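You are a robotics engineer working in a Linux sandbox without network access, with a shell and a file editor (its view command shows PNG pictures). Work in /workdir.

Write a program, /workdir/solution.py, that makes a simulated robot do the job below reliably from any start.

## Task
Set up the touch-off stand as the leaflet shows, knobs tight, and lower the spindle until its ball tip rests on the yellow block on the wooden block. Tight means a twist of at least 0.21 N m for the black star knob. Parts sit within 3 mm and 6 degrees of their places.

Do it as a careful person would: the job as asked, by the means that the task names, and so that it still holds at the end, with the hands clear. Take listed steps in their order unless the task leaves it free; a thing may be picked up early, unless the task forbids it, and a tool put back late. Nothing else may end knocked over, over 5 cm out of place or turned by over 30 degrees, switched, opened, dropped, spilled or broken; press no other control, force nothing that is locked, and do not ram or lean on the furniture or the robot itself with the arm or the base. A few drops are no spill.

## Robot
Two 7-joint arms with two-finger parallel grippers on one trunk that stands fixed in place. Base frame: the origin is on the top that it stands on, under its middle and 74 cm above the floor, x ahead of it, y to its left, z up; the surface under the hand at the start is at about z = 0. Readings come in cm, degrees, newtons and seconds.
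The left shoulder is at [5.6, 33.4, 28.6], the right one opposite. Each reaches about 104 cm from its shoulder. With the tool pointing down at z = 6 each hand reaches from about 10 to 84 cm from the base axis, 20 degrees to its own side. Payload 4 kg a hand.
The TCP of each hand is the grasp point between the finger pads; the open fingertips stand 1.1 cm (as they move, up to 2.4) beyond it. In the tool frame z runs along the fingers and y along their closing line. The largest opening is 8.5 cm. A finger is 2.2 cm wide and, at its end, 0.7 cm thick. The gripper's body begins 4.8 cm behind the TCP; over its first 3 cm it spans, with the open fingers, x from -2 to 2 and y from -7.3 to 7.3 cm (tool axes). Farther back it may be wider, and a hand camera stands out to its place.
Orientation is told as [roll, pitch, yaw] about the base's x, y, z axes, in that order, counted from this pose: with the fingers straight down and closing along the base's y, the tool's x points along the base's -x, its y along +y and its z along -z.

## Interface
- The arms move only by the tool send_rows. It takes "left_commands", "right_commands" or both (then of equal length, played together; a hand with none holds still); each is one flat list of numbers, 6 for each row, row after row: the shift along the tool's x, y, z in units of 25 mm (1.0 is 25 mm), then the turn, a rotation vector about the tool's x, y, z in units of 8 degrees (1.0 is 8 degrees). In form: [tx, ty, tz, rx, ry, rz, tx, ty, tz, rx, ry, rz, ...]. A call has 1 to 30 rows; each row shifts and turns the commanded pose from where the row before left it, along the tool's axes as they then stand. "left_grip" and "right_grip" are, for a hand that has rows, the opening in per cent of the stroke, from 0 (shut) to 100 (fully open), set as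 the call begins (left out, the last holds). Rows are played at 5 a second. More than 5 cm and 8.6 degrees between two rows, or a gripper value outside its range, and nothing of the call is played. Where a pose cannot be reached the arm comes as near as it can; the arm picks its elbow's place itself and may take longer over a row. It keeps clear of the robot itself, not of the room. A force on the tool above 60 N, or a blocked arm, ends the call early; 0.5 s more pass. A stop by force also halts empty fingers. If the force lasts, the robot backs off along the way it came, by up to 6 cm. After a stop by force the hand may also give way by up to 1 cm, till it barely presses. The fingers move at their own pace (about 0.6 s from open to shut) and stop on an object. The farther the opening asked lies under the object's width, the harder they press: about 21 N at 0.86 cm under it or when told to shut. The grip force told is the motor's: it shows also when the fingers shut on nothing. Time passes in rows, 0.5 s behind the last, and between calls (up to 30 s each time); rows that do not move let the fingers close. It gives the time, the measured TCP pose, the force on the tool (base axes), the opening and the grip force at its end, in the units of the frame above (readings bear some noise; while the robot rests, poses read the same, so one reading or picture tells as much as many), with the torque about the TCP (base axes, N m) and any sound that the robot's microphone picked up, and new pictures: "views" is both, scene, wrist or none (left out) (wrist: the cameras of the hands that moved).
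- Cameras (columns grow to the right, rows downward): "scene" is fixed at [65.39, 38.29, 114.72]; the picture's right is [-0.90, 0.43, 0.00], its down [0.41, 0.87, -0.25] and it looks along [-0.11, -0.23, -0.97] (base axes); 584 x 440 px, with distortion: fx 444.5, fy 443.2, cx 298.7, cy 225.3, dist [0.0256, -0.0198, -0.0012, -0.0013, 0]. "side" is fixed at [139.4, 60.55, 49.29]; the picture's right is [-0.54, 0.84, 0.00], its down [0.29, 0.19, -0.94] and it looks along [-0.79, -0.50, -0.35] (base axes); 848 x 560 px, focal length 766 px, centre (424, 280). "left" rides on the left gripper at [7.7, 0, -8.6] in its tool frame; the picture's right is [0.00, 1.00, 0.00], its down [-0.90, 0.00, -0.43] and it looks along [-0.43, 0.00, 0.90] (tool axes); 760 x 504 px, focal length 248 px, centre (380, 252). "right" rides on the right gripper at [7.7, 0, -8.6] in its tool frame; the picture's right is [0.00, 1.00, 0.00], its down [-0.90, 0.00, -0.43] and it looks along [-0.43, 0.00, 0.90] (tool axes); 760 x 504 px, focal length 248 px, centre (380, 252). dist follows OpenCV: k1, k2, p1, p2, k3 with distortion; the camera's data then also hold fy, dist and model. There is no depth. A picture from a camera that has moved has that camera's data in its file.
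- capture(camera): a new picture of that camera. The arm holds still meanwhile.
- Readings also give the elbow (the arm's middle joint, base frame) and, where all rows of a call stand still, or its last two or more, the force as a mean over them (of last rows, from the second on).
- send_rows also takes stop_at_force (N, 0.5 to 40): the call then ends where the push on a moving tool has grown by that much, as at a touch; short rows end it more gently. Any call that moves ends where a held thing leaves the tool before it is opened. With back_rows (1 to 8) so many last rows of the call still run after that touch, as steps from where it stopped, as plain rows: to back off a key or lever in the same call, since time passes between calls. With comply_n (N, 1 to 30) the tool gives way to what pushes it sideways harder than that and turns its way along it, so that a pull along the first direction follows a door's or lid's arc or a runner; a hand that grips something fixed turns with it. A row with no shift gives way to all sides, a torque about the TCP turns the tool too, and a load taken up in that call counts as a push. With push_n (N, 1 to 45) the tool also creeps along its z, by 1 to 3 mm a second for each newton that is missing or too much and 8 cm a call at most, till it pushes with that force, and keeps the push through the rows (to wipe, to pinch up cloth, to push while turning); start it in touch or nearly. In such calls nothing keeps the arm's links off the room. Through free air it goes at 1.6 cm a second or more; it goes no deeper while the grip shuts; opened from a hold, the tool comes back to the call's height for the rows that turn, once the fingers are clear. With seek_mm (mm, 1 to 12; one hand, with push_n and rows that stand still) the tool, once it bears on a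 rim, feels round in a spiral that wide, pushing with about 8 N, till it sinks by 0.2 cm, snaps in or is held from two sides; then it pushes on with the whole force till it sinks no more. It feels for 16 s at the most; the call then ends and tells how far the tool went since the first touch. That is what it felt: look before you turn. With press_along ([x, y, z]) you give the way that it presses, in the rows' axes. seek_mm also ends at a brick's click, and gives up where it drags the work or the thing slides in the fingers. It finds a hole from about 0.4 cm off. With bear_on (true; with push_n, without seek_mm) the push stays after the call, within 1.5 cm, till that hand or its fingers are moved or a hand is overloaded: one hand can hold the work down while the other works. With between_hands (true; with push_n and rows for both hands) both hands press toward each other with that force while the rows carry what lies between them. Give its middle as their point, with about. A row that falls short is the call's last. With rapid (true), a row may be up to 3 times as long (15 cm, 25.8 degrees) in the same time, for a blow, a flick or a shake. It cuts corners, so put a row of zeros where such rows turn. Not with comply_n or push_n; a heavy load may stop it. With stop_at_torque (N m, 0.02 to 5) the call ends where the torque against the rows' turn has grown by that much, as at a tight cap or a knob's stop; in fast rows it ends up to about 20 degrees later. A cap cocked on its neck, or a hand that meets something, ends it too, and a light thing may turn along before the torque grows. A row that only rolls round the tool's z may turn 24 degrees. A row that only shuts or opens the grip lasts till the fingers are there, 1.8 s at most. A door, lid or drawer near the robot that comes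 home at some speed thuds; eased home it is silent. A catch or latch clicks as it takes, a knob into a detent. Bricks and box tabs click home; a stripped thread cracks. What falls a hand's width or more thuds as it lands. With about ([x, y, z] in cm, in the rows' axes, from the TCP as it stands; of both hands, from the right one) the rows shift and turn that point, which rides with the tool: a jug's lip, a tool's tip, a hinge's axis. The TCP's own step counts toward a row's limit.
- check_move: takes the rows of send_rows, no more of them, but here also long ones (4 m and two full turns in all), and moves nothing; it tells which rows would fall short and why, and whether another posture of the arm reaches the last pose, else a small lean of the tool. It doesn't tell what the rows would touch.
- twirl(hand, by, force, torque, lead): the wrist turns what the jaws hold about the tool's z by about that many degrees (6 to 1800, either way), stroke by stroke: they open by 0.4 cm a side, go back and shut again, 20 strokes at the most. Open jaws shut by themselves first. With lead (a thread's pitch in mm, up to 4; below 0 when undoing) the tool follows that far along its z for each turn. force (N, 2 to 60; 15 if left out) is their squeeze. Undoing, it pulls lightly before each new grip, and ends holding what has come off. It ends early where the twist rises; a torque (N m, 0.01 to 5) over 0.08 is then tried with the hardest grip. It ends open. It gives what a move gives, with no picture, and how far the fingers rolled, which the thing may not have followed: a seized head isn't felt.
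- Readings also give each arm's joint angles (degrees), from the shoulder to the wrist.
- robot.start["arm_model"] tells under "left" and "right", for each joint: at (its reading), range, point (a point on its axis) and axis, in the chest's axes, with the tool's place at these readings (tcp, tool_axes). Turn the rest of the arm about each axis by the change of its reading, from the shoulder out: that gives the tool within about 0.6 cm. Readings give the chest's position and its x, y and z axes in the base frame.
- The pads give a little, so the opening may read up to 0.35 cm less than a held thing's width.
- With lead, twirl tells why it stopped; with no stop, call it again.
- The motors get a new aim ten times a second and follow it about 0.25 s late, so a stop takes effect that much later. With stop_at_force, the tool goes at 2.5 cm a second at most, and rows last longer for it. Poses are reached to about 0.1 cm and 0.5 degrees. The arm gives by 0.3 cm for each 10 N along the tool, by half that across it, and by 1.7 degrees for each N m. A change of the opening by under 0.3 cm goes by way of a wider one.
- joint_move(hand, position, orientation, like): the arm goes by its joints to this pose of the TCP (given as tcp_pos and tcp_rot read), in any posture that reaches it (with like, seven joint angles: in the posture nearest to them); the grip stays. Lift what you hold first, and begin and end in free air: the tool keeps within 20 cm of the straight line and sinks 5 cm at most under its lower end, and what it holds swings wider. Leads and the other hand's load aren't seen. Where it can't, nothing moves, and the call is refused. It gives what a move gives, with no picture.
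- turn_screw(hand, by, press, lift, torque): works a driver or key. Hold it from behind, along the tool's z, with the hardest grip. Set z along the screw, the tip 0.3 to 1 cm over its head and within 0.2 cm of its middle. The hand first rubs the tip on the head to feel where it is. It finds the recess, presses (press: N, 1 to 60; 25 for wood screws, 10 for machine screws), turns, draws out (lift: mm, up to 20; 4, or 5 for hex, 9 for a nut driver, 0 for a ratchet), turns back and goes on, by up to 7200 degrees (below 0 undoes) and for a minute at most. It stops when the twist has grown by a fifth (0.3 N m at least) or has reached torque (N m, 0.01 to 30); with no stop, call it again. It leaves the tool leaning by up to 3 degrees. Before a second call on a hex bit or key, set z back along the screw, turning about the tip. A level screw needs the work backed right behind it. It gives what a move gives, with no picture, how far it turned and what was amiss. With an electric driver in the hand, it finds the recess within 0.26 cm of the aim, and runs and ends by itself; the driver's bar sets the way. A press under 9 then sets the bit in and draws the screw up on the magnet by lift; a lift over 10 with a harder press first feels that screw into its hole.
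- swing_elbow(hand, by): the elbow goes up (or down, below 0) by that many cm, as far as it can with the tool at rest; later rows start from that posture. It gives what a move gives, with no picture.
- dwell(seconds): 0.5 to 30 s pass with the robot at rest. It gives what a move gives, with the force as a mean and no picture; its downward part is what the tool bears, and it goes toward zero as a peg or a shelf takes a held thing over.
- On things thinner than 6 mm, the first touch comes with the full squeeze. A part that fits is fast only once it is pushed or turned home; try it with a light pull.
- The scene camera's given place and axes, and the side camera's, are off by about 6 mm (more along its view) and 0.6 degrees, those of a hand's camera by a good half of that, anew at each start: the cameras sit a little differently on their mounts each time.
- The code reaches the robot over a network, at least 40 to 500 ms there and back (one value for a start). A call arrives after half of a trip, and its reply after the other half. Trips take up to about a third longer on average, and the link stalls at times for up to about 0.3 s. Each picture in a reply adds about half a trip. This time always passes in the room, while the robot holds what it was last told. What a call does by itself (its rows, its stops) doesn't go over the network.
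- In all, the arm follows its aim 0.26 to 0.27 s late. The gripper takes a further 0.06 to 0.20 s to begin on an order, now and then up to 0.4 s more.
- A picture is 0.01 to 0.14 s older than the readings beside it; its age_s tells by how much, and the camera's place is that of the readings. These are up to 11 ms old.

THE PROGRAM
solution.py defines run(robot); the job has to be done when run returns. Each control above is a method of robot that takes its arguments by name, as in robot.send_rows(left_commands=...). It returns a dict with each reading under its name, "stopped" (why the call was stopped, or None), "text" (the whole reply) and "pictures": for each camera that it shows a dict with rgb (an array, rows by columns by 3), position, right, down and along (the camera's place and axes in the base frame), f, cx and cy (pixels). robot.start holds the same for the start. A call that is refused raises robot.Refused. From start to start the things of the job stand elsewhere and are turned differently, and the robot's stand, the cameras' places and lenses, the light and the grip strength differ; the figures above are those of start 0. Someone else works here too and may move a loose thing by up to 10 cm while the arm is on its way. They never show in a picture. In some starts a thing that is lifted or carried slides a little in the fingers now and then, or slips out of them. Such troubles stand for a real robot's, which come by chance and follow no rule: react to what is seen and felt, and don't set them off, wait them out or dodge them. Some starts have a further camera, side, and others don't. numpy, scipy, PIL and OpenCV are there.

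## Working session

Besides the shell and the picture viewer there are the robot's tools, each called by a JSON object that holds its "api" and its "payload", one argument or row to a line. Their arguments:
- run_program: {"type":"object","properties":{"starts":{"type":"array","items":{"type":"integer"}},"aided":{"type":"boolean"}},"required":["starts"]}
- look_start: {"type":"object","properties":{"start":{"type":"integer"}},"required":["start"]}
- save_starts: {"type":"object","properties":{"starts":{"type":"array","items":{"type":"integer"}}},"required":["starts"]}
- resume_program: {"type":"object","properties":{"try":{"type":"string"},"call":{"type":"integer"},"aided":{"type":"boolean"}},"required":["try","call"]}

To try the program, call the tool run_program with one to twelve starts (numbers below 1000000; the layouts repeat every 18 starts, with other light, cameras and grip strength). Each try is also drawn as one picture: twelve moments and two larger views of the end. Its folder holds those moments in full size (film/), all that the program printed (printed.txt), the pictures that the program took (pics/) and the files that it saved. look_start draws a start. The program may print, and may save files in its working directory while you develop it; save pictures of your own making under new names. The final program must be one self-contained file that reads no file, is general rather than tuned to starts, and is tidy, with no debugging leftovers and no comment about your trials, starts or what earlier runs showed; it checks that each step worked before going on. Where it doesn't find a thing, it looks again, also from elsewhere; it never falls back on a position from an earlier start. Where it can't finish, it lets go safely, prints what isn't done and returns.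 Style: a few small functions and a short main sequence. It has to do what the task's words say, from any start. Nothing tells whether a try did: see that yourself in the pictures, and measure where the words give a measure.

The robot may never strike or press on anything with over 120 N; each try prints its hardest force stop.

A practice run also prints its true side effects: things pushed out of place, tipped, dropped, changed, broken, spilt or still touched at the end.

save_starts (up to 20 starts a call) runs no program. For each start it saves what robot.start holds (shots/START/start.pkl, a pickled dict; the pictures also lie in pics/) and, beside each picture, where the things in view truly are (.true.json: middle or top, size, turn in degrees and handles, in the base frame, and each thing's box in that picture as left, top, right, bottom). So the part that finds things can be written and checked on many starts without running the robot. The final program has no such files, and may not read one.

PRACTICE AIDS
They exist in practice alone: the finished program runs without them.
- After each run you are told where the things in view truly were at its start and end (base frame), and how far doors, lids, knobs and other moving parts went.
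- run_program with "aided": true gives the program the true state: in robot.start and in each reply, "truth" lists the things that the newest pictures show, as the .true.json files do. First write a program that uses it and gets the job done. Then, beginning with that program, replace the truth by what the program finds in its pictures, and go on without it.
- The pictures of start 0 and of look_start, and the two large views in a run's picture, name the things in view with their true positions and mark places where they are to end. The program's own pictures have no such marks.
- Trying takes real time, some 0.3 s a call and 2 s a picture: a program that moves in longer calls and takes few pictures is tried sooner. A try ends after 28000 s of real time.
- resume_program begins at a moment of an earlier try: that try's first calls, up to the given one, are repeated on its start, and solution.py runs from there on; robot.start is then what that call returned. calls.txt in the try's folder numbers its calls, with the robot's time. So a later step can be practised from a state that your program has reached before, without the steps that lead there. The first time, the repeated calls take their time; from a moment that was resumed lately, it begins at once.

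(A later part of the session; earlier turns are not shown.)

```bash
cd /workdir; cat src/f_plan.py src/g_move.py; cat tmp/tail.py
```

```text
# ---------------------------------------------------------------- planning

HOVER = 8  # how far over its work the hand stops to look
PADS = ((0, 1.2, 0), (0, 0.85, 0.15), (0, 0.5, 0.5), (-0.6, 0.5, 1.5), (0.6, 0.5, 1.5))  # contact across, up a pad; cost


@dataclass
class Targets:
    """Poses that a part may be set down in, each with a cost."""
    part: Thing
    poses: np.ndarray
    costs: np.ndarray
    lean: float = 70
    rise: float = HOVER


def slant(up, lean):
    """The cost of a tool's attitude, from the upward parts of its axes."""
    angle = tilt(-up[..., 2])
    return np.where(angle <= lean, (angle / 35) ** 2 + (up[..., 1] / 0.25) ** 2, np.inf)


def crowding(gaps):
    """The cost of the gaps that balls leave on their way (steps, cases, balls)."""
    gaps = gaps.min(0)
    return np.where(gaps.min(1) > 0, 0.05 * np.exp(-gaps.clip(0) / 0.7).sum(1), np.inf)


def assess(room, arm, poses, balls, solids, rise):
    """For tool poses that are approached from straight above: their costs, and the postures at the height of rise."""
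    column = shift(z=np.linspace(0, rise, int(rise / 2) + 1))[:, None] @ poses
    joints = arm.postures(column[[0, -1]])
    costs = np.where(np.isnan(joints).any((0, 3)), np.inf, abs(SWIVELS) / 40)
    live = np.isfinite(costs).any(1)
    costs[live] += crowding(room.clearance(carried(column[:, live], balls), solids))[:, None]
    live = np.isfinite(costs)
    low, high = joints[:, live]
    slack = np.c_[LIMITS - abs(low), low[:, 3] - 14, abs(low[:, 5])]
    gaps, behind = room.clearance(arm.links(joints[:, live]), solids), (12 - arm.chain(high)[1][:, 0, 3]).clip(0)
    costs[live] += (10 * crowding(gaps) + np.exp(-slack / 8).sum(1) + abs(high - arm.joints).max(1) / 200 + behind / 3
                    + (high[:, 4] / 80) ** 2 + 9 * sum(abs(high - bad)[:, :6].max(1) < 20 for bad in arm.shunned))
    return costs.min(1), joints[1, np.arange(len(poses)), costs.argmin(1)]


def cheapest(room, arm, targets, grips, costs, balls):
    """Try pairs of a target and a grip, the likeliest first. Returns cost, target's and grip's index and posture."""
    guess = targets.costs[:, None] + costs + slant(np.einsum("ti,gij->tgj", targets.poses[:, 2], grips)[..., :3], targets.lean)
    order, stride = np.argsort(guess, None)[:np.isfinite(guess).sum()], 1.0
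    solids = room.obstacles(arm, targets.part)
    while len(order):
        t, g = np.unravel_index(order[:int(400 * stride):int(stride)], guess.shape)
        extra, joints = assess(room, arm, targets.poses[t] @ grips[g], balls, solids, targets.rise)
        best = (guess[t, g] + extra).argmin()
        if np.isfinite(extra[best]):
            return guess[t[best], g[best]] + extra[best], t[best], g[best], joints[best]
        order, stride = order[int(400 * stride):], stride * 1.4
    return np.inf, None, None, None


def seat(room, arm, part, spare=0):
    poses = room.stand.pose @ shift(z=part.fall) @ part.seat @ part.alike()
    return Targets(part, poses, np.zeros(len(poses)), part.lean + spare, max(HOVER, POST_TOP + 6.5 - part.seat[2, 3]))


def grips_at(part, frame, width):
    """Tool poses in the part's frame from which the pads can shut on one of its holds, and their costs."""
    flip, angle, pad = grid((0, 180), np.arange(0, 360, 7.5), range(len(PADS))).T
    across, depth, costs = np.array(PADS)[pad.astype(int)].T
    grips = frame @ turn("z", flip) @ turn("y", angle) @ shift(across, 0, depth - fingertip(width))
    pads = grid(np.linspace(-1.1, 1.1, 9), np.multiply(BOTH, width / 2 + 0.3), fingertip(width) - np.arange(0, 3.7, 0.25))
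    shuts = part.shape.distance(apply(grips, pads)).min(1) > 0.12
    return grips[shuts], costs[shuts]


def can_seat(room, arm, part):
    frame, width, _ = part.holds[0]
    balls = hand_balls(width, width + 1)
    return cheapest(room, arm, seat(room, arm, part), *grips_at(part, frame, width), balls)[0] < np.inf


def spot_costs(room, arm, part, spots):
    """How ill spots on the table suit a part: it needs room there, and to be in easy reach of an arm that can seat it."""
    seater = arm if can_seat(room, arm, part) else room.other(arm)
    now, later = (abs(norm((spots - each.shoulder)[:, :2], axis=1) - 52) for each in (arm, seater))
    beside, above = (room.space(spots + [0, 0, z], part) for z in (2, 16))
    edge = np.minimum(spots - room.table[0], room.table[1] - spots)[:, :2].min(1)
    return ((later / 14) ** 2 + (now - 20).clip(0) / 4 + (10 + part.shape.radius - beside).clip(0) / 3
            + (22 - above).clip(0) / 4 + ((22 - edge).clip(0) / 5) ** 2
            + 9 * sum(norm(spots - at, axis=1) < 6 for at in part.missed))


def free_places(room, arm, part):
    """Ways to lay a part on one of a few clear spots, as handily turned as may be."""
    spots = grid(*[np.arange(low + 9, high - 9, 3) for low, high in room.table.T[:2]], [0])
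    spots = spots[room.space(spots + [0, 0, 1], part) > part.shape.radius + 3]
    costs, chosen = spot_costs(room, arm, part, spots) + norm(spots - part.middle(), axis=1) / 40, []
    for index in np.argsort(costs)[:150]:
        if len(chosen) < 6 and all(norm(spots[index] - spots[k]) > 9 for k in chosen):
            chosen.append(index)
    at, yaw, rest, alike = grid(chosen, range(0, 360, 30), range(len(part.rests)), range(part.symmetry)).astype(int).T
    poses = shift(*spots[at].T) @ turn("z", yaw) @ part.rests[rest] @ part.alike()[alike]
    return Targets(part, poses, costs[at] + 12 * rest)


def choose_grip(room, part, aim, spare):
    """The best way to take a part so that it can go to one of the targets of aim: arm, grip and posture, or None."""
    best, aims = (np.inf, None), [(arm, aim(room, arm, part)) for arm in room.arms]
    for (frame, width, base), (arm, targets) in itertools.product(part.holds, aims):
        if base >= best[0]:
            break
        grip, (grips, costs) = Grip(None, width, min(STROKE, width + spare)), grips_at(part, frame, width)
        poses = part.pose @ part.alike()[:, None] @ grips
        picks, joints = slant(poses[..., 2, :3], 70), np.zeros(poses.shape[:2] + (7,))
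        usable = tilt(-targets.poses[:, 2] @ grips[:, :, 2].T).min(0, initial=180) <= targets.lean
        picks[(picks > 8) | ~usable] = np.inf
        live = np.isfinite(picks)
        extra, joints[live] = assess(room, arm, poses[live], grip.balls(), room.obstacles(arm), HOVER)
        shut = carried(poses[None, live], hand_balls(width, width))
        picks[live] += extra + crowding(room.clearance(shut, room.obstacles(arm, part))) / 4
        costs = costs + picks.min(0) + base + 9 * (not arm.calibrated)
        cost, _, g, _ = cheapest(room, arm, targets, grips, costs, grip.balls())
        if cost < best[0]:
            best = cost, (arm, replace(grip, pose=grips[g]), joints[picks[:, g].argmin(), g])
    return best[1]


def passable(arm, gap_of, start, end):
    """Whether the arm can swing straight from one posture to another."""
    joints = np.linspace(start, end, int(abs(end - start).max() / 1.5) + 3)
    path, gaps = arm.chain(joints)[2][:, :3, 3], gap_of(joints)
    run = np.r_[0, np.cumsum(norm(np.diff(path[:, :2], axis=0), axis=1))] / 4
    along = unit(path[-1] - path[0])
    aside = path - path[0] - ((path - path[0]) @ along).clip(0, norm(path[-1] - path[0]))[:, None] * along
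    return ((gaps > np.minimum(np.minimum(gaps[0] + run, gaps[-1] + run[-1] - run), 2) - 0.3).all()
            and norm(aside, axis=1).max() < 18 and path[:, 2].min() > min(path[0, 2], path[-1, 2]) - 4)


def route(room, arm, goal, barred):
    """Postures that lead the arm and its load to the goal, well clear of all things and by no barred swing."""
    balls, other = hand_balls(arm.opening, arm.opening), room.other(arm)
    if arm.part:
        balls = np.vstack([balls, carried(inv(arm.grip.pose), arm.part.shape.balls())])
    solids = room.solids(arm.part) + arm.solids(arm.joints)[:1] + other.solids(other.joints)

    def gap_of(joints):
        every = np.concatenate([carried(arm.chain(joints)[2], balls), arm.links(joints) - [0, 0, 0, 0, 1]], 1)
        return np.minimum(room.clearance(every, solids).min(1), every[:, :len(balls), 2].min(1) - 5)

    ends = np.array([arm.joints, goal])
    tools, steps = arm.chain(ends)[2], shift(z=np.array([5, 10, 16, 24]))[:, None]
    withdrawn = arm.postures(np.array([steps @ tools, tools @ inv(steps)])).reshape(-1, 7)
    between = ends[0] + RANDOM.random((300, 1)) * (ends[1] - ends[0]) - RANDOM.random((300, 1)) * [0, 35, 0, 0, 0, 0, 0]
    nodes = np.vstack([withdrawn, *ends + RANDOM.normal(0, 9, (30, 2, 7)),
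                       between + RANDOM.normal(0, 22, (300, 7)) * RANDOM.random((300, 1))])
    nodes = nodes[(abs(nodes) < LIMITS).all(1) & (nodes[:, 3] > 14)]
    nodes = np.vstack([ends, nodes[gap_of(nodes) > 2][:180]])
    change = abs(nodes[:, None] - nodes)
    times, cleared = change.max(2) + change.sum(2) / 10 + 30, set()
    for start, end in barred:
        times[np.ix_(abs(nodes - start).max(1) < 5, abs(nodes - end).max(1) < 5)] = np.inf
    for _ in range(500):
        came_from, way = dijkstra(times, indices=0, return_predecessors=True)[1], [1]
        while way[0] > 0:
            way.insert(0, came_from[way[0]])
        if way[0] < 0:
            break
        for hop in set(itertools.pairwise(way)) - cleared:
            if not passable(arm, gap_of, *nodes[list(hop)]):
                times[hop] = np.inf
                break
            cleared.add(hop)
        else:
            return nodes[way[1:]]
    return []


# ---------------------------------------------------------------- moving about and looking


def swing_arm(room, arm, goal):
    """Take an arm to a posture, by another way if the robot refuses one."""
    barred = []
    while len(barred) < 3 and len(way := route(room, arm, goal, barred)):
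        try:
            for posture in way:
                arm.swing_to(posture)
            return
        except Refusal:
            barred.append((arm.joints, posture))
    arm.shunned.append(goal)
    raise Trouble(f"the {arm.side} arm finds no way")


def park(room, arm):
    if norm((arm.pose - arm.chain(arm.parked())[2])[:3, 3]) > 5:
        swing_arm(room, arm, arm.parked())


def travel(room, arm, goal):
    park(room, room.other(arm))
    swing_arm(room, arm, goal)


@contextmanager
def dip(arm, opening):
    """However the work under the hand ends, the hand comes straight back up, open unless a part comes up with it."""
    def rise():
        return not arm.slide(shift(z=height - arm.pose[2, 3]) @ arm.pose, stop_at_force=15)

    height = arm.pose[2, 3]
    try:
        yield
    finally:
        if not (arm.part and rise()):
            arm.part = None
            arm.fingers(opening)
            rise()


def descend(arm, goal, stages, force):
    """Go down to a pose by stages (height over it, cm a row). Returns whether the hand met something."""
    return any(arm.slide(shift(z=height) @ goal, pace, stop_at_force=force) for height, pace in stages)


def look(room, arms, point, height, yaws=range(0, 360, 30)):
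    """A view of a point from about that far above it, by whichever of the arms gets there best."""
    x, y, yaw = grid((0, -7, 7), (0, -7, 7), yaws).T
    targets = Targets(None, shift(*point) @ shift(x, y) @ turn("z", yaw), np.hypot(x, y) / 7 + RANDOM.random(len(x)), rise=0)
    angle, farther = grid(range(120, 241, 15), (0, 10)).T
    tools = turn("y", angle) @ shift(z=-height - farther)
    costs = room.hidden((targets.poses[:, None] @ tools @ arms[0].mount)[..., :3, 3], point) + farther / 2
    plans = [(*cheapest(room, arm, targets, tools, costs, hand_balls(STROKE, STROKE)), arm) for arm in arms]
    cost, _, _, joints, arm = min(plans, key=itemgetter(0))
    if cost == np.inf:
        raise Trouble("a place is out of sight")
    travel(room, arm, joints)
    arm.fingers(STROKE)
    return room.view(arm.side)


def inspect(room, part):
    """Look at a part closely; it counts as lost if that cannot be done."""
    try:
        view = look(room, room.arms, part.middle(), 14)
    except Trouble:
        part.dismiss()
        raise
    study(room, part, view)


def fit_mount(stand, views):
    """The stand's pose and a change of the camera's mount that suit the views; the first and last face each other."""
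    first, last = (Pattern(STAND, view, view.clear).settle(stand, FLAT * 2)[1] for view in (views[0], views[-1]))
    stand = halfway(first, last)
    given, change = views[0].pose, inv(views[0].pose) @ stand @ inv(first) @ views[0].pose
    for reach in (0.8, 0.4):
        for view in views:
            view.pose = view.pose @ change
        stand, change, share = fit(STAND, stand, views, FLAT * 2, mount_slack=[0.3] * 3 + [0.5] * 3, reach=reach)
    if share < 0.65:
        raise Trouble("the pictures do not show the stand clearly")
    return stand, inv(given) @ views[0].pose @ change


def calibrate(room, arm):
    """Measure the stand and the mount of a hand's camera together, from three looks. Returns these views."""
    x, y, _ = room.stand.pose[:3, 3] - arm.shoulder
    yaws = np.degrees(np.arctan2(y, x)) + 180 - np.copysign(90, arm.joints[6]) * np.array([1, 0, -1])
    points = apply(room.stand.pose, grid((-9, 0, 9), [0], [0]))
    views = [look(room, [arm], point, 22, (yaw - 10, yaw, yaw + 10)) for point, yaw in zip(points, yaws)]
    stand, change = fit_mount(room.stand.pose, views)
    room.stand.pose = halfway(stand, room.stand.pose) if room.other(arm).calibrated else stand
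    arm.mount, arm.calibrated = arm.mount @ change, True
    return views


def find_stand(room, pictures):
    """Find stand, leaflet and table in new pictures, or in the given ones. Returns the views."""
    views = [room.view(camera, pictures.get(camera)) for camera in room.cameras]
    find(room, [room.stand], views)
    if room.stand.pose is not None:
        patterns = [Pattern(STAND, view, view.clear) for view in views]
        room.stand.pose = max(room.stand.pose @ room.stand.alike(),
                              key=lambda pose: sum(pattern.settle(pose, FLAT * 2)[0] for pattern in patterns))
        find_leaflet(room, views)
    if room.leaflet.pose is None:
        for arm in room.arms:
            arm.slide(shift(z=7) @ arm.pose, stop_at_force=8)
        raise Trouble("the stand and its leaflet are not in sight")
    measure_table(room, views)
    return views


def search(room, part):
    """Look for a part from more and more places, first around where it was lost."""
    spots = grid(*[np.linspace(low + 12, high - 12, int((high - low) / 28) + 1) for low, high in room.table.T[:2]], [0])
    first = room.stand.middle() if part.last is None else part.last
    views = [room.view(camera) for camera in room.cameras]
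    find(room, room.parts, views, SURE)
    for spot in [first, *sorted(spots, key=lambda spot: norm(spot - first))]:
        if part.pose is None:
            with suppress(Trouble):
                views.append(look(room, room.arms, spot * [1, 1, 0], 24))
                find(room, room.parts, views[::-1] if spot is first else views[-1:])
    if part.pose is None:
        for other in room.loose():
            other.lose()
        find(room, room.parts, views, FAINT)
        part.searches += 1
        raise Trouble(f"the {part.name} is hard to find")


# ================= development tail
import pickle as _pickle, time as _time, traceback as _tb
np.set_printoptions(precision=2, suppress=True, linewidth=200)
_LOG = []; _CAP = [800, 2600]
class _Rec:
    def __init__(s, robot):
        s.r, s.start, s.Refused, s.clock, s.t0, s.truth = robot, robot.start, robot.Refused, 0, _time.time(), robot.start.get("truth")
        _LOG.append(("start", {}, s.strip(robot.start)))
    def strip(s, r):
        return {**r, "pictures": {c: {k: v for k, v in p.items() if k != "rgb"} for c, p in r.get("pictures", {}).items()}}
    def __getattr__(s, name):
        def f(**k):
            if len(_LOG) > _CAP[0] or s.clock > _CAP[1]: raise RuntimeError('development cap')
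            try: r = getattr(s.r, name)(**k)
            except s.Refused as e:
                _LOG.append((name, k, str(e))); print("      REFUSED", len(_LOG) - 1, name, e); raise
            _LOG.append((name, k, s.strip(r))); s.clock = r.get("clock", s.clock); s.truth = r.get("truth") or s.truth
            h = k.get("hand") or ("left" if "left_commands" in k else "right")
            odd = [l for l in r.get("text", "").split("\n") if "sound" in l or "heard" in l]
            if name == "twirl": print("      twirl", len(_LOG) - 1, r.get("fingers rolled"), r.get("strokes"), r["stopped"], r[h + "_tcp_pos"], r[h + "_joint angles"], odd)
            elif r.get("stopped") or odd: print("      stop", len(_LOG) - 1, name, r.get("stopped", "")and r["stopped"][:70], r.get(h + "_tcp_pos"), r.get(h + "_contact_force"), r.get(h + "_moment"), odd)
            if name == "joint_move" and not r["stopped"]:
                d = abs(np.array(r[h + "_joint angles"]) - k["like"]).max()
                if d > 8: print("      posture differs", len(_LOG) - 1, np.round(k["like"]), r[h + "_joint angles"])
            return r
        return f
_R = [None]
def _say(*a): print(f"  [{len(_LOG) - 1} t{_R[0].clock:.0f}/{_time.time() - _R[0].t0:.0f}]", *a, flush=True)
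def _true(part):
    key = {"wooden block": "wood", "yellow block": "yellow"}.get(part.name, part.name.split()[-1])
    ts = [t for t in _R[0].truth or [] if key in t["name"]]
    if not ts or part.pose is None: return ""
    t = min(ts, key=lambda t: norm(part.middle() - t["centre"]))
    return f"err {part.middle() - t['centre']} true tilt {t['tilt']}"
def _wrap(name, after):
    f = globals()[name]
    def g(*a, **k):
        pre = a[1].grip.pose if name == "gauge" else None
        r = f(*a, **k); after(r, *a, **({"pre": pre} if name == "gauge" else {})); return r
    globals()[name] = g
_M = []
_wrap("refine", lambda r, *a: _M.append(r))
def _top(n): return " ".join(f"{m:.2f}" for m, _ in _M[-n:])
_wrap("calibrate", lambda r, room, arm: _say("calibrated", arm.side, step_of(room.stand.pose).round(3).tolist(), step_of(arm.mount)))
_wrap("take_stock", lambda r, room: _say("stock", room.table.tolist(), [(p.name[:4], None if p.pose is None else p.middle().round(1).tolist()) for p in room.parts + [room.leaflet]]) or [_say("   ", p.name, _true(p)) for p in room.parts])
_wrap("recognise", lambda r, room, part, view, thorough: thorough and _say("recognise", part.name, f"merit {r[0]:.2f} shown {r[2]:.2f} moved", part.middle(r[1]) - part.middle(), f"tilt {tilt(r[1][2, 2]):.0f}"))
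_wrap("study", lambda r, room, part, view: _say("study", part.name, part.middle(), _true(part)))
_wrap("measure_leaflet", lambda r, room, views: _say("leaflet", apply(room.leaflet.pose, np.array([[0, 0, 0.]]))[0] + 2.18 * unit(room.leaflet.pose[:3, 1] * [1, 1, 0]), np.degrees(np.arctan2(*room.leaflet.pose[1::-1, 0])).round(1), [(t["centre"], t["yaw"]) for t in _R[0].start.get("truth") or [] if "leaflet" in t["name"]]))
_wrap("pick", lambda r, room, arm, part, grip, q: _say("picked", part.name, arm.side, f"tilt {tilt(-arm.pose[2, 2]):.0f} width {arm.opening} off", step_of(inv(grip.pose) @ arm.grip.pose)))
_wrap("gauge", lambda r, room, arm, pre: _say("gauge", _top(5), "slid", apply(inv(arm.grip.pose), arm.part.shape.middle[None])[0] - apply(inv(pre), arm.part.shape.middle[None])[0], f"ry {step_of(inv(arm.grip.pose) @ pre)[4]:.1f}", _true(arm.part)))
_wrap("lower", lambda r, arm, goal, entry: _say("lowered", f"{r} off", step_of(inv(goal) @ arm.part.pose), f"tool tilt {tilt(-arm.pose[2, 2]):.0f}"))
_wrap("shows_seated", lambda r, room, part, view: _say("seated?", part.name, r, _top(1), step_of(inv(room.stand.pose @ part.seat) @ _M[-1][1]), _true(part)))
for _n in ("drag", "shove", "make_reachable"): _wrap(_n, lambda r, *a, _n=_n: _say(_n, "done"))
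_wrap("lay_down", lambda r, room, arm: _say("laid down"))
_wrap("search", lambda r, room, part: _say("found", part.name, part.middle(), f"tilt {tilt(part.pose[2, 2]):.0f}", _true(part)))
_wrap("install", lambda r, room, part: _say("== installed", part.name, r, f"cpu {_time.process_time():.0f}"))
#CHAOS
_run = run
def run(robot):
    _R[0] = _Rec(robot); _say("begin", _time.strftime("%H:%M:%S"), list(robot.start["pictures"]))
    try: _run(_R[0])
    except Exception: _tb.print_exc(); print(_tb.format_exc())
    finally: _say("end", _time.strftime("%H:%M:%S")); _pickle.dump(_LOG, open("log.pkl", "wb"))
```

```bash
cd /workdir; cat tmp/t58.py; echo ------; cat tmp/t62.py; echo ------; cat tmp/t61.py; echo -----; cat tmp/dev.py; echo ----; cat tmp/t52.py tmp/t56.py tmp/t57.py; ls runs; df -h /workdir | tail -1
```

```text
# data set of in-hand spindle views: (run, call, side, mount, prior grip = as picked, true grip or None)
exec(open('/workdir/tmp/dev.py').read())
import re,os
def nums(s): return np.array([float(x) for x in re.findall(r'-?\d+\.?\d*',s)])
def cases(name):
    g=Log(name); room=g.room(); txt=open(g.dir+'/printed.txt').read().split('\n'); out=[]; prior=None
    for l in txt:
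        m=re.match(r'\s*\[(\d+) t\S+ (.*)',l)
        if not m: continue
        k,s=int(m[1]),m[2]
        if s.startswith('calibrated'):
            a,b=re.findall(r'\[(.*?)\]',s); room.arms['right' in s].mount=motion(nums(b)); room.stand.pose=motion(nums(a))
        if s.startswith('study spindle'): mid=nums(s); ks=k
        if s.startswith('picked'):
            prior=None
            if 'spindle' in s:
                arm=room.arms['right' in s]; sp=room.parts[-1]
                v=g.view(room,ks); best=(0,None)
                for p in room.parts: p.pose=None
                pat=Pattern(SPINDLE,v,v.clear); lv=mid[2]-1.82
                if abs(lv)>.2: continue
                best=max((refine(pat,P,FLAT) for _,P in pat.search(sp.rests[:1],[mid[:2]],0)),key=MERIT)
                arm.reply=g.L[k-1][2]; prior=inv(best[1])@arm.pose; cur=[]
        if s.startswith('gauge') and prior is not None:
            c=dict(name=name,k=k,side=arm.side,mount=arm.mount,prior=prior,true=None,line=s,stand=room.stand.pose); out.append(c); cur.append(c)
        if s.startswith('lowered True') and prior is not None:
            arm.reply=g.L[k][2]; last=arm.pose
        if s.startswith('== installed spindle True') and prior is not None:
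            S=room.stand.pose@shift(z=7.4)
            t=min((inv(S@turn('z',a))@last for a in np.arange(0,360,.5)),key=lambda T:norm(T[:3,1]-prior[:3,1]))
            cur[-1]['true']=t
    return out
if __name__=='__main__':
    D=[]
    for f in sorted(glob.glob('/workdir/runs/*/pics/000_left.png')):
        name=f.split('/')[-3]
        if not os.path.exists(f'/workdir/runs/{name}/log.pkl') or name[:3] in ('013','014','015','016'): continue
        cs=cases(name); D+=cs
        for c in cs:
            e=None if c['true'] is None else (apply(inv(c['true']),np.array([[0,0,9.2]]))[0]-apply(inv(c['prior']),np.array([[0,0,9.2]]))[0], step_of(inv(c['true'])@c['prior'])[3:])
            print(name,c['k'],'cam side',np.sign(c['prior'][2,0]),c['line'][:70],e)
    pickle.dump(D,open('/workdir/tmp/sp.pkl','wb'))
------
exec(open('/workdir/tmp/t60.py').read().split("out=[]")[0])
def contrast(self, shape, poses, cap=CAP if 'CAP' in globals() else 30):
    edges = shape.edges((inv(poses[0]) @ self.pose)[:3, 3])
    at = self.project(apply(poses, edges[:, :3]))
    across = unit(self.project(apply(poses[0], edges[:, :3] + 0.02 * edges[:, 3:])) - at[0])[:, ::-1] * [1, -1]
    sides = [cv2.remap(self.rgb, (at + 2 * k * across).astype(np.float32), None, cv2.INTER_LINEAR) for k in BOTH]
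    shown = cv2.remap(self.clear, at.astype(np.float32), None, cv2.INTER_NEAREST)
    return (np.minimum(norm(sides[0] - sides[1], axis=2) / cap, 1) * shown).sum(1) / (shown.sum(1) + 30)
out=[]
for c in D[part::2]:
    T=truth_of(c)
    if T is None: continue
    room,arm,sp,v=setup(c); pads=arm.pose@shift(z=fingertip(3.6)-1); pat=Pattern(SPINDLE,v,v.clear); true=arm.pose@inv(T)
    axes = arm.pose @ turn("y", np.degrees(np.arctan2(arm.pose[2, 0], arm.pose[2, 2])))
    for rep in range(3):
        ang=0 if rep==0 else rng.uniform(3,30)*rng.choice(BOTH); d=0 if rep==0 else rng.uniform(0,1); dirn=axes@turn('y',rng.normal()*50)
        prior=pads@turn('y',ang)@inv(pads)@shift(*d*dirn[:3,2])@true
        def rec(tag,m,P):
            col=pat.scores(P[None,None],900)[0,0]; e=inv(true)@P
            return (*tag,2*m-col,col,norm(apply(e,np.array([[0,0,4.2]]))[0,:2]),tilt(e[2,2]),*step_of(inv(pads)@P@inv(prior)@pads)[[0,2]],contrast(v,SPINDLE,P[None])[0],step_of(inv(pads)@P@inv(prior)@pads)[4])
        m,_=refine(pat,prior,np.r_[ASKEW[:5]/50,.3]); rows=[rec((0,0,0),m,prior)]
        for kind,(angle,aside,down) in enumerate([(0,0,.3),(0,.3,.3)]):
            slack=np.array([aside,.05,down,.3,4,.3]); rows.append(rec((kind+1,0,0),*refine(pat,prior,slack,axes)))
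        t0=time.process_time()
        slides=grid(np.linspace(-1.2,1.2,17),[0],np.linspace(-1.2,1.2,17)); slides=slides[np.argsort(norm(slides,axis=1))][:225]
        poses=pads@shift(*slides.T)@turn('y',range(-45,46,3))[:,None]@inv(pads)@prior
        sc=np.array([contrast(v,SPINDLE,row) for row in poses]); t1=time.process_time()
        for a in np.argsort(-sc.max(1))[:10]:
            rows.append(rec((3,0,0),*refine(pat,poses[a,sc[a].argmax()],np.array([.2,.05,.2,.3,3,.3]),axes)))
        out.append((c['name'],c['k'],rep,ang,d,np.array(rows)))
print(t1-t0)
pickle.dump(out,open(f'/workdir/tmp/cand{part}.pkl','wb'))
------
import pickle,numpy as np
np.set_printoptions(precision=2,suppress=True,linewidth=170)
C=sum((pickle.load(open(f'/workdir/tmp/cand{k}.pkl','rb')) for k in (0,1)),[])
def choose(R,w,doubts,floor,wide,turn=0):
    m=w*R[:,3]+(1-w)*R[:,4]; k=R[:,0].astype(int); s=m-np.array(doubts)[k]-.02*R[:,2]-turn*abs(R[:,-1]); s[0]=max(floor,m[0])
    if m[0]>=wide: s[k==3]=-9
    return R[s.argmax()]
def report(*a):
    out=[]
    for slid in (0,1):
        E=np.array([choose(R,*a)[5:7] for n,k,rep,ang,d,R in C if (rep>0)==slid]); out.append(f'n {len(E)} fine {np.mean((E[:,0]<.2)&(E[:,1]<2.5)):.2f} gross {np.mean((E[:,0]>.7)|(E[:,1]>8)):.2f}')
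    print(a,*out,sep=' | ')
if __name__=='__main__':
    print('best possible',np.mean([((R[:,5]<.2)&(R[:,6]<2.5)).any() for n,k,rep,ang,d,R in C if rep]))
    e0=np.array([R[0,3:5] for n,k,rep,ang,d,R in C if rep==0]); print('true edge',np.sort(e0[:,0])); print('true col',np.sort(e0[:,1]))
    e0=np.array([R[0,3:5] for n,k,rep,ang,d,R in C if rep]); print('slid prior edge',np.sort(e0[:,0]))
    report(.5,(0,.06,.14,.14),.12,.38)
    for w in (.6,.7,.8,1):
        for wide in (.45,.55,.65): report(w,(0,.06,.12,.12),.2,wide,.002)
-----
import pickle,json,glob,sys,time
for f in sorted(glob.glob('/workdir/src/[a-z]_*.py')): exec(compile(open(f).read(),f,'exec'))
np.set_printoptions(precision=2,suppress=True,linewidth=170)
SHAPES={'wood':WOOD,'yellow':YELLOW,'bridge':BRIDGE,'bushing':BUSHING,'knob':KNOB,'spindle':SPINDLE,'leaflet':LEAFLET}
def key(t):
    for k in SHAPES:
        if k in t['name']: return k
def true_pose(t):
    k=key(t); sh=SHAPES[k]
    if k=='leaflet': return shift(*t['centre'][:2])@turn('z',t['yaw'])@shift(y=-2.18,z=13.47)@turn('x',60)
    if k=='spindle': return shift(*t['centre'])@turn('z',t['yaw']-90)@turn('y',t['tilt'])@shift(z=-6.4)
    return shift(*t['centre'])@turn('z',t['yaw'])@turn('x',t['tilt'])@shift(z=-t['size'][2]/2)
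def truth(i):
    d={}
    for f in glob.glob(f'/workdir/shots/{i}/pics/*.true.json'):
        for t in json.load(open(f))['things']: d[(t['name'],tuple(t['centre']))]=t
    return [d[k] for k in sorted(d)]
def start(i): return pickle.load(open(f'/workdir/shots/{i}/start.pkl','rb'))
STARTS=list(range(36))+[44,62]
def draw(im,v,sh,T,col=(0,255,0),k=1):
    E=sh.edges((inv(T)@v.pose)[:3,3])
    for p in v.project(apply(T,E[:,:3])): cv2.circle(im,tuple(((p+.5)*k).astype(int)),0 if k<3 else 1,col,-1)

STANDS={0:(50,9.6,180),17:(40,9.5,180),3:(60,-9.53,0),5:(50,-9.55,0),9:(25.4,5,-90),11:(25.4,-14.6,-90),13:(25.4,10,-90),14:(25.5,-4.8,-90)}
for a,bs in {0:(1,2,7,10,12),3:(4,6,8,16),9:(15,)}.items():
    for b in bs: STANDS[b]=STANDS[a]
def stand_pose(i):
    x,y,a=STANDS[i%18]; return shift(x,y)@turn('z',a)
class Still:
    def __init__(s,i): s.start=start(i)

def table_of(i):
    x,y,a=STANDS[i%18]
    return np.array([[-7,y-70,0],[78,y+70,0.]]) if a==-90 else np.array([[-12,-42.5,0],[120,42.5,0.]])
def true_room(robot,i):
    room=Room(robot); room.stand.pose=stand_pose(i); room.table=table_of(i); T=truth(i); k=0
    for p in room.parts+[room.leaflet]:
        tt=[t for t in T if SHAPES[key(t)] is p.shape]; t=tt[k if p.shape is KNOB else 0]; k+=p.shape is KNOB
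        p.pose=true_pose(t)
        if p.shape is SPINDLE and i%18 in (0,1,14): p.pose=p.pose@shift(z=6.4)@turn('x',180)@shift(z=-6.4)
    behind=np.round(room.stand.pose[:3,1])
    room.wall=[(Shape(slab("any",0,200,10,200,1)),turn('z',np.degrees(np.arctan2(behind[1],behind[0])))@shift((room.table@behind).max()+10.5))]
    return room

class Log:
    def __init__(s,name):
        s.dir=sorted(glob.glob(f'/workdir/runs/{name}*'),key=len)[0]; s.L=pickle.load(open(s.dir+'/log.pkl','rb')); s.i=int(s.dir.split('start')[-1])
        s.n=np.cumsum([not isinstance(r,str) for _,_,r in s.L])-1
    def reply(s,k):
        r=dict(s.L[k][2]); r['pictures']={c:{**p,'rgb':cv2.imread(s.file(k,c))[...,::-1]} for c,p in r['pictures'].items()}; return r
    def file(s,k,c):
        if not hasattr(s,'files'):
            ks=[j for j,l in enumerate(s.L) if j and not isinstance(l[2],str) and l[2]['pictures']]
            fs=sorted((f for f in glob.glob(s.dir+'/pics/*.png') if '/000_' not in f),key=lambda f:int(f.split('/')[-1].split('_')[0])); s.files=dict(zip(ks,fs))
        return s.files[k] if k else f'{s.dir}/pics/000_{c}.png'
    def readings(s,k):
        while isinstance(s.L[k][2],str) or 'left_tcp_pos' not in s.L[k][2]: k-=1
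        return s.L[k][2]
    def room(s):
        s.start=s.reply(0); return true_room(s,s.i%18)
    def view(s,room,k):
        for a in room.arms: a.reply=s.readings(k)
        (c,p),=s.reply(k)['pictures'].items(); return room.view(c,p)
    def caps(s): return [(k,l[1]['camera']) for k,l in enumerate(s.L) if l[0]=='capture']
def montage(ims,n,f='/workdir/tmp/a.png'):
    ims=list(ims)
    while len(ims)%n: ims.append(ims[0]*0)
    cv2.imwrite(f,np.vstack([np.hstack(ims[i:i+n]) for i in range(0,len(ims),n)])[...,::-1])
def overlay(v,items,box=None,k=1,mask=None):
    im=v.rgb.clip(0,255); im=(im*(.6+.4*(v.clear if mask is None else mask)[...,None])).astype(np.uint8); im=cv2.resize(im,None,fx=k,fy=k,interpolation=cv2.INTER_CUBIC)
    for (sh,T),col in zip(items,[(0,255,0),(255,0,0),(0,255,255)]*5): draw(im,v,sh,T,col,k)
    return im if box is None else im[box[1]*k:box[3]*k,box[0]*k:box[2]*k]
def calibrated(name,skip=0):
    g=Log(name); room=g.room(); caps=g.caps()[skip:]
    for grp in (caps[:3],caps[3:6]):
        arm=room.arms[grp[0][1]=='right']; room.stand.pose,ch=fit_mount(stand_pose(g.i),[g.view(room,k) for k,_ in grp]); arm.mount=arm.mount@ch; arm.calibrated=True
        print(name,arm.side,step_of(room.stand.pose)[[0,1,5]],step_of(ch))
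    return g,room
def held_truth(g,k,arm,part):
    tt=[t for t in g.L[k][2]['truth'] if key(t) and SHAPES[key(t)] is part.shape]
    return min(tt,key=lambda t:norm(t['centre']-arm.pose[:3,3]))
----
exec(open('/workdir/tmp/dev.py').read())
def show(name,ks,text=False):
    g=Log(name)
    for k in ks:
        n,a,r=g.L[k]
        if isinstance(r,str) or 'left_tcp_pos' not in r: print(k,n,a); continue
        h=a.get('hand') or ('left' if 'left_commands' in a else 'right')
        print(k,n,{x:y for x,y in a.items() if 'commands' not in x and x not in('like','position','orientation','hand')},f"t{r['clock']}",r[h+'_tcp_pos'],r[h+'_tcp_rot'],'w',r[h+'_grip_width'],r[h+'_gripper_force'],'F',r[h+'_contact_force'],'M',r[h+'_moment'],(r['stopped'] or '')[:60])
        if text and n=='twirl': print('      ',[l for l in r['text'].split('\n') if not l.startswith(('left','right','chest','clock'))])
if __name__=='__main__':
    show('012_start109',range(122,151),True); print(); show('012_start100',range(133,150),True); print(); show('012_start100',range(110,121),True)
exec(open('/workdir/tmp/dev.py').read())
def moves(name,ks):
    g=Log(name)
    for k in ks:
        n,a,r=g.L[k]
        if n=='joint_move': print(k,a['hand'],np.round(a['like']),np.round(a['position']),np.round(a['orientation']), r if isinstance(r,str) else '')
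        elif n=='send_rows' and not isinstance(r,str):
            h='left' if 'left_commands' in a else 'right'; print(k,'   rows',h,r[h+'_joint angles'],r[h+'_tcp_pos'],r[h+'_tcp_rot'])
if __name__=='__main__':
    moves('017_start112',range(8,20)); print(); moves('017_start112',range(160,170)); print(); moves('017_start112',range(183,191));print(); moves('017_start114',range(147,154));print(); moves('017_start120',range(268,317))
exec(open('/workdir/tmp/dev.py').read())
def pics(name,ks,n=2,scale=1):
    g=Log(name); ims=[]
    for k in ks:
        (c,p),=g.reply(k)['pictures'].items(); im=cv2.resize(np.ascontiguousarray(p['rgb']),(int(760*scale),int(504*scale)),interpolation=cv2.INTER_AREA); cv2.putText(im,f'{name[-3:]} {k}',(8,24),0,.7,(255,0,0),2); ims.append(im)
    return ims
if __name__=='__main__':
    ims=[]
    for a in sys.argv[2:]:
        name,ks=a.split(':'); ims+=pics(name,[int(k) for k in ks.split(',')],scale=1 if sys.argv[1]=='2' else .7)
    montage(ims,int(sys.argv[1]))
002_start0
003_start3
004_start3
006_start3
007_start3
008_start0
008_start3
009_start10
009_start9
010_start12
010_start17
010_start19
010_start23
010_start3
010_start32
010_start34
010_start8
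011_start36
011_start40
011_start41
011_start42
011_start43
011_start45
011_start47
011_start50
012_start100
012_start101
012_start102
012_start103
012_start104
012_start105
012_start106
012_start107
012_start108
012_start109
012_start110
012_start111
013_start109
014_start100
015_start109
016_start109
017_start112
017_start113
017_start114
017_start115
017_start116
017_start117
017_start118
017_start119
017_start120
017_start121
017_start122
017_start123
/dev/vda        252G  2.5G   79G   3% /
```

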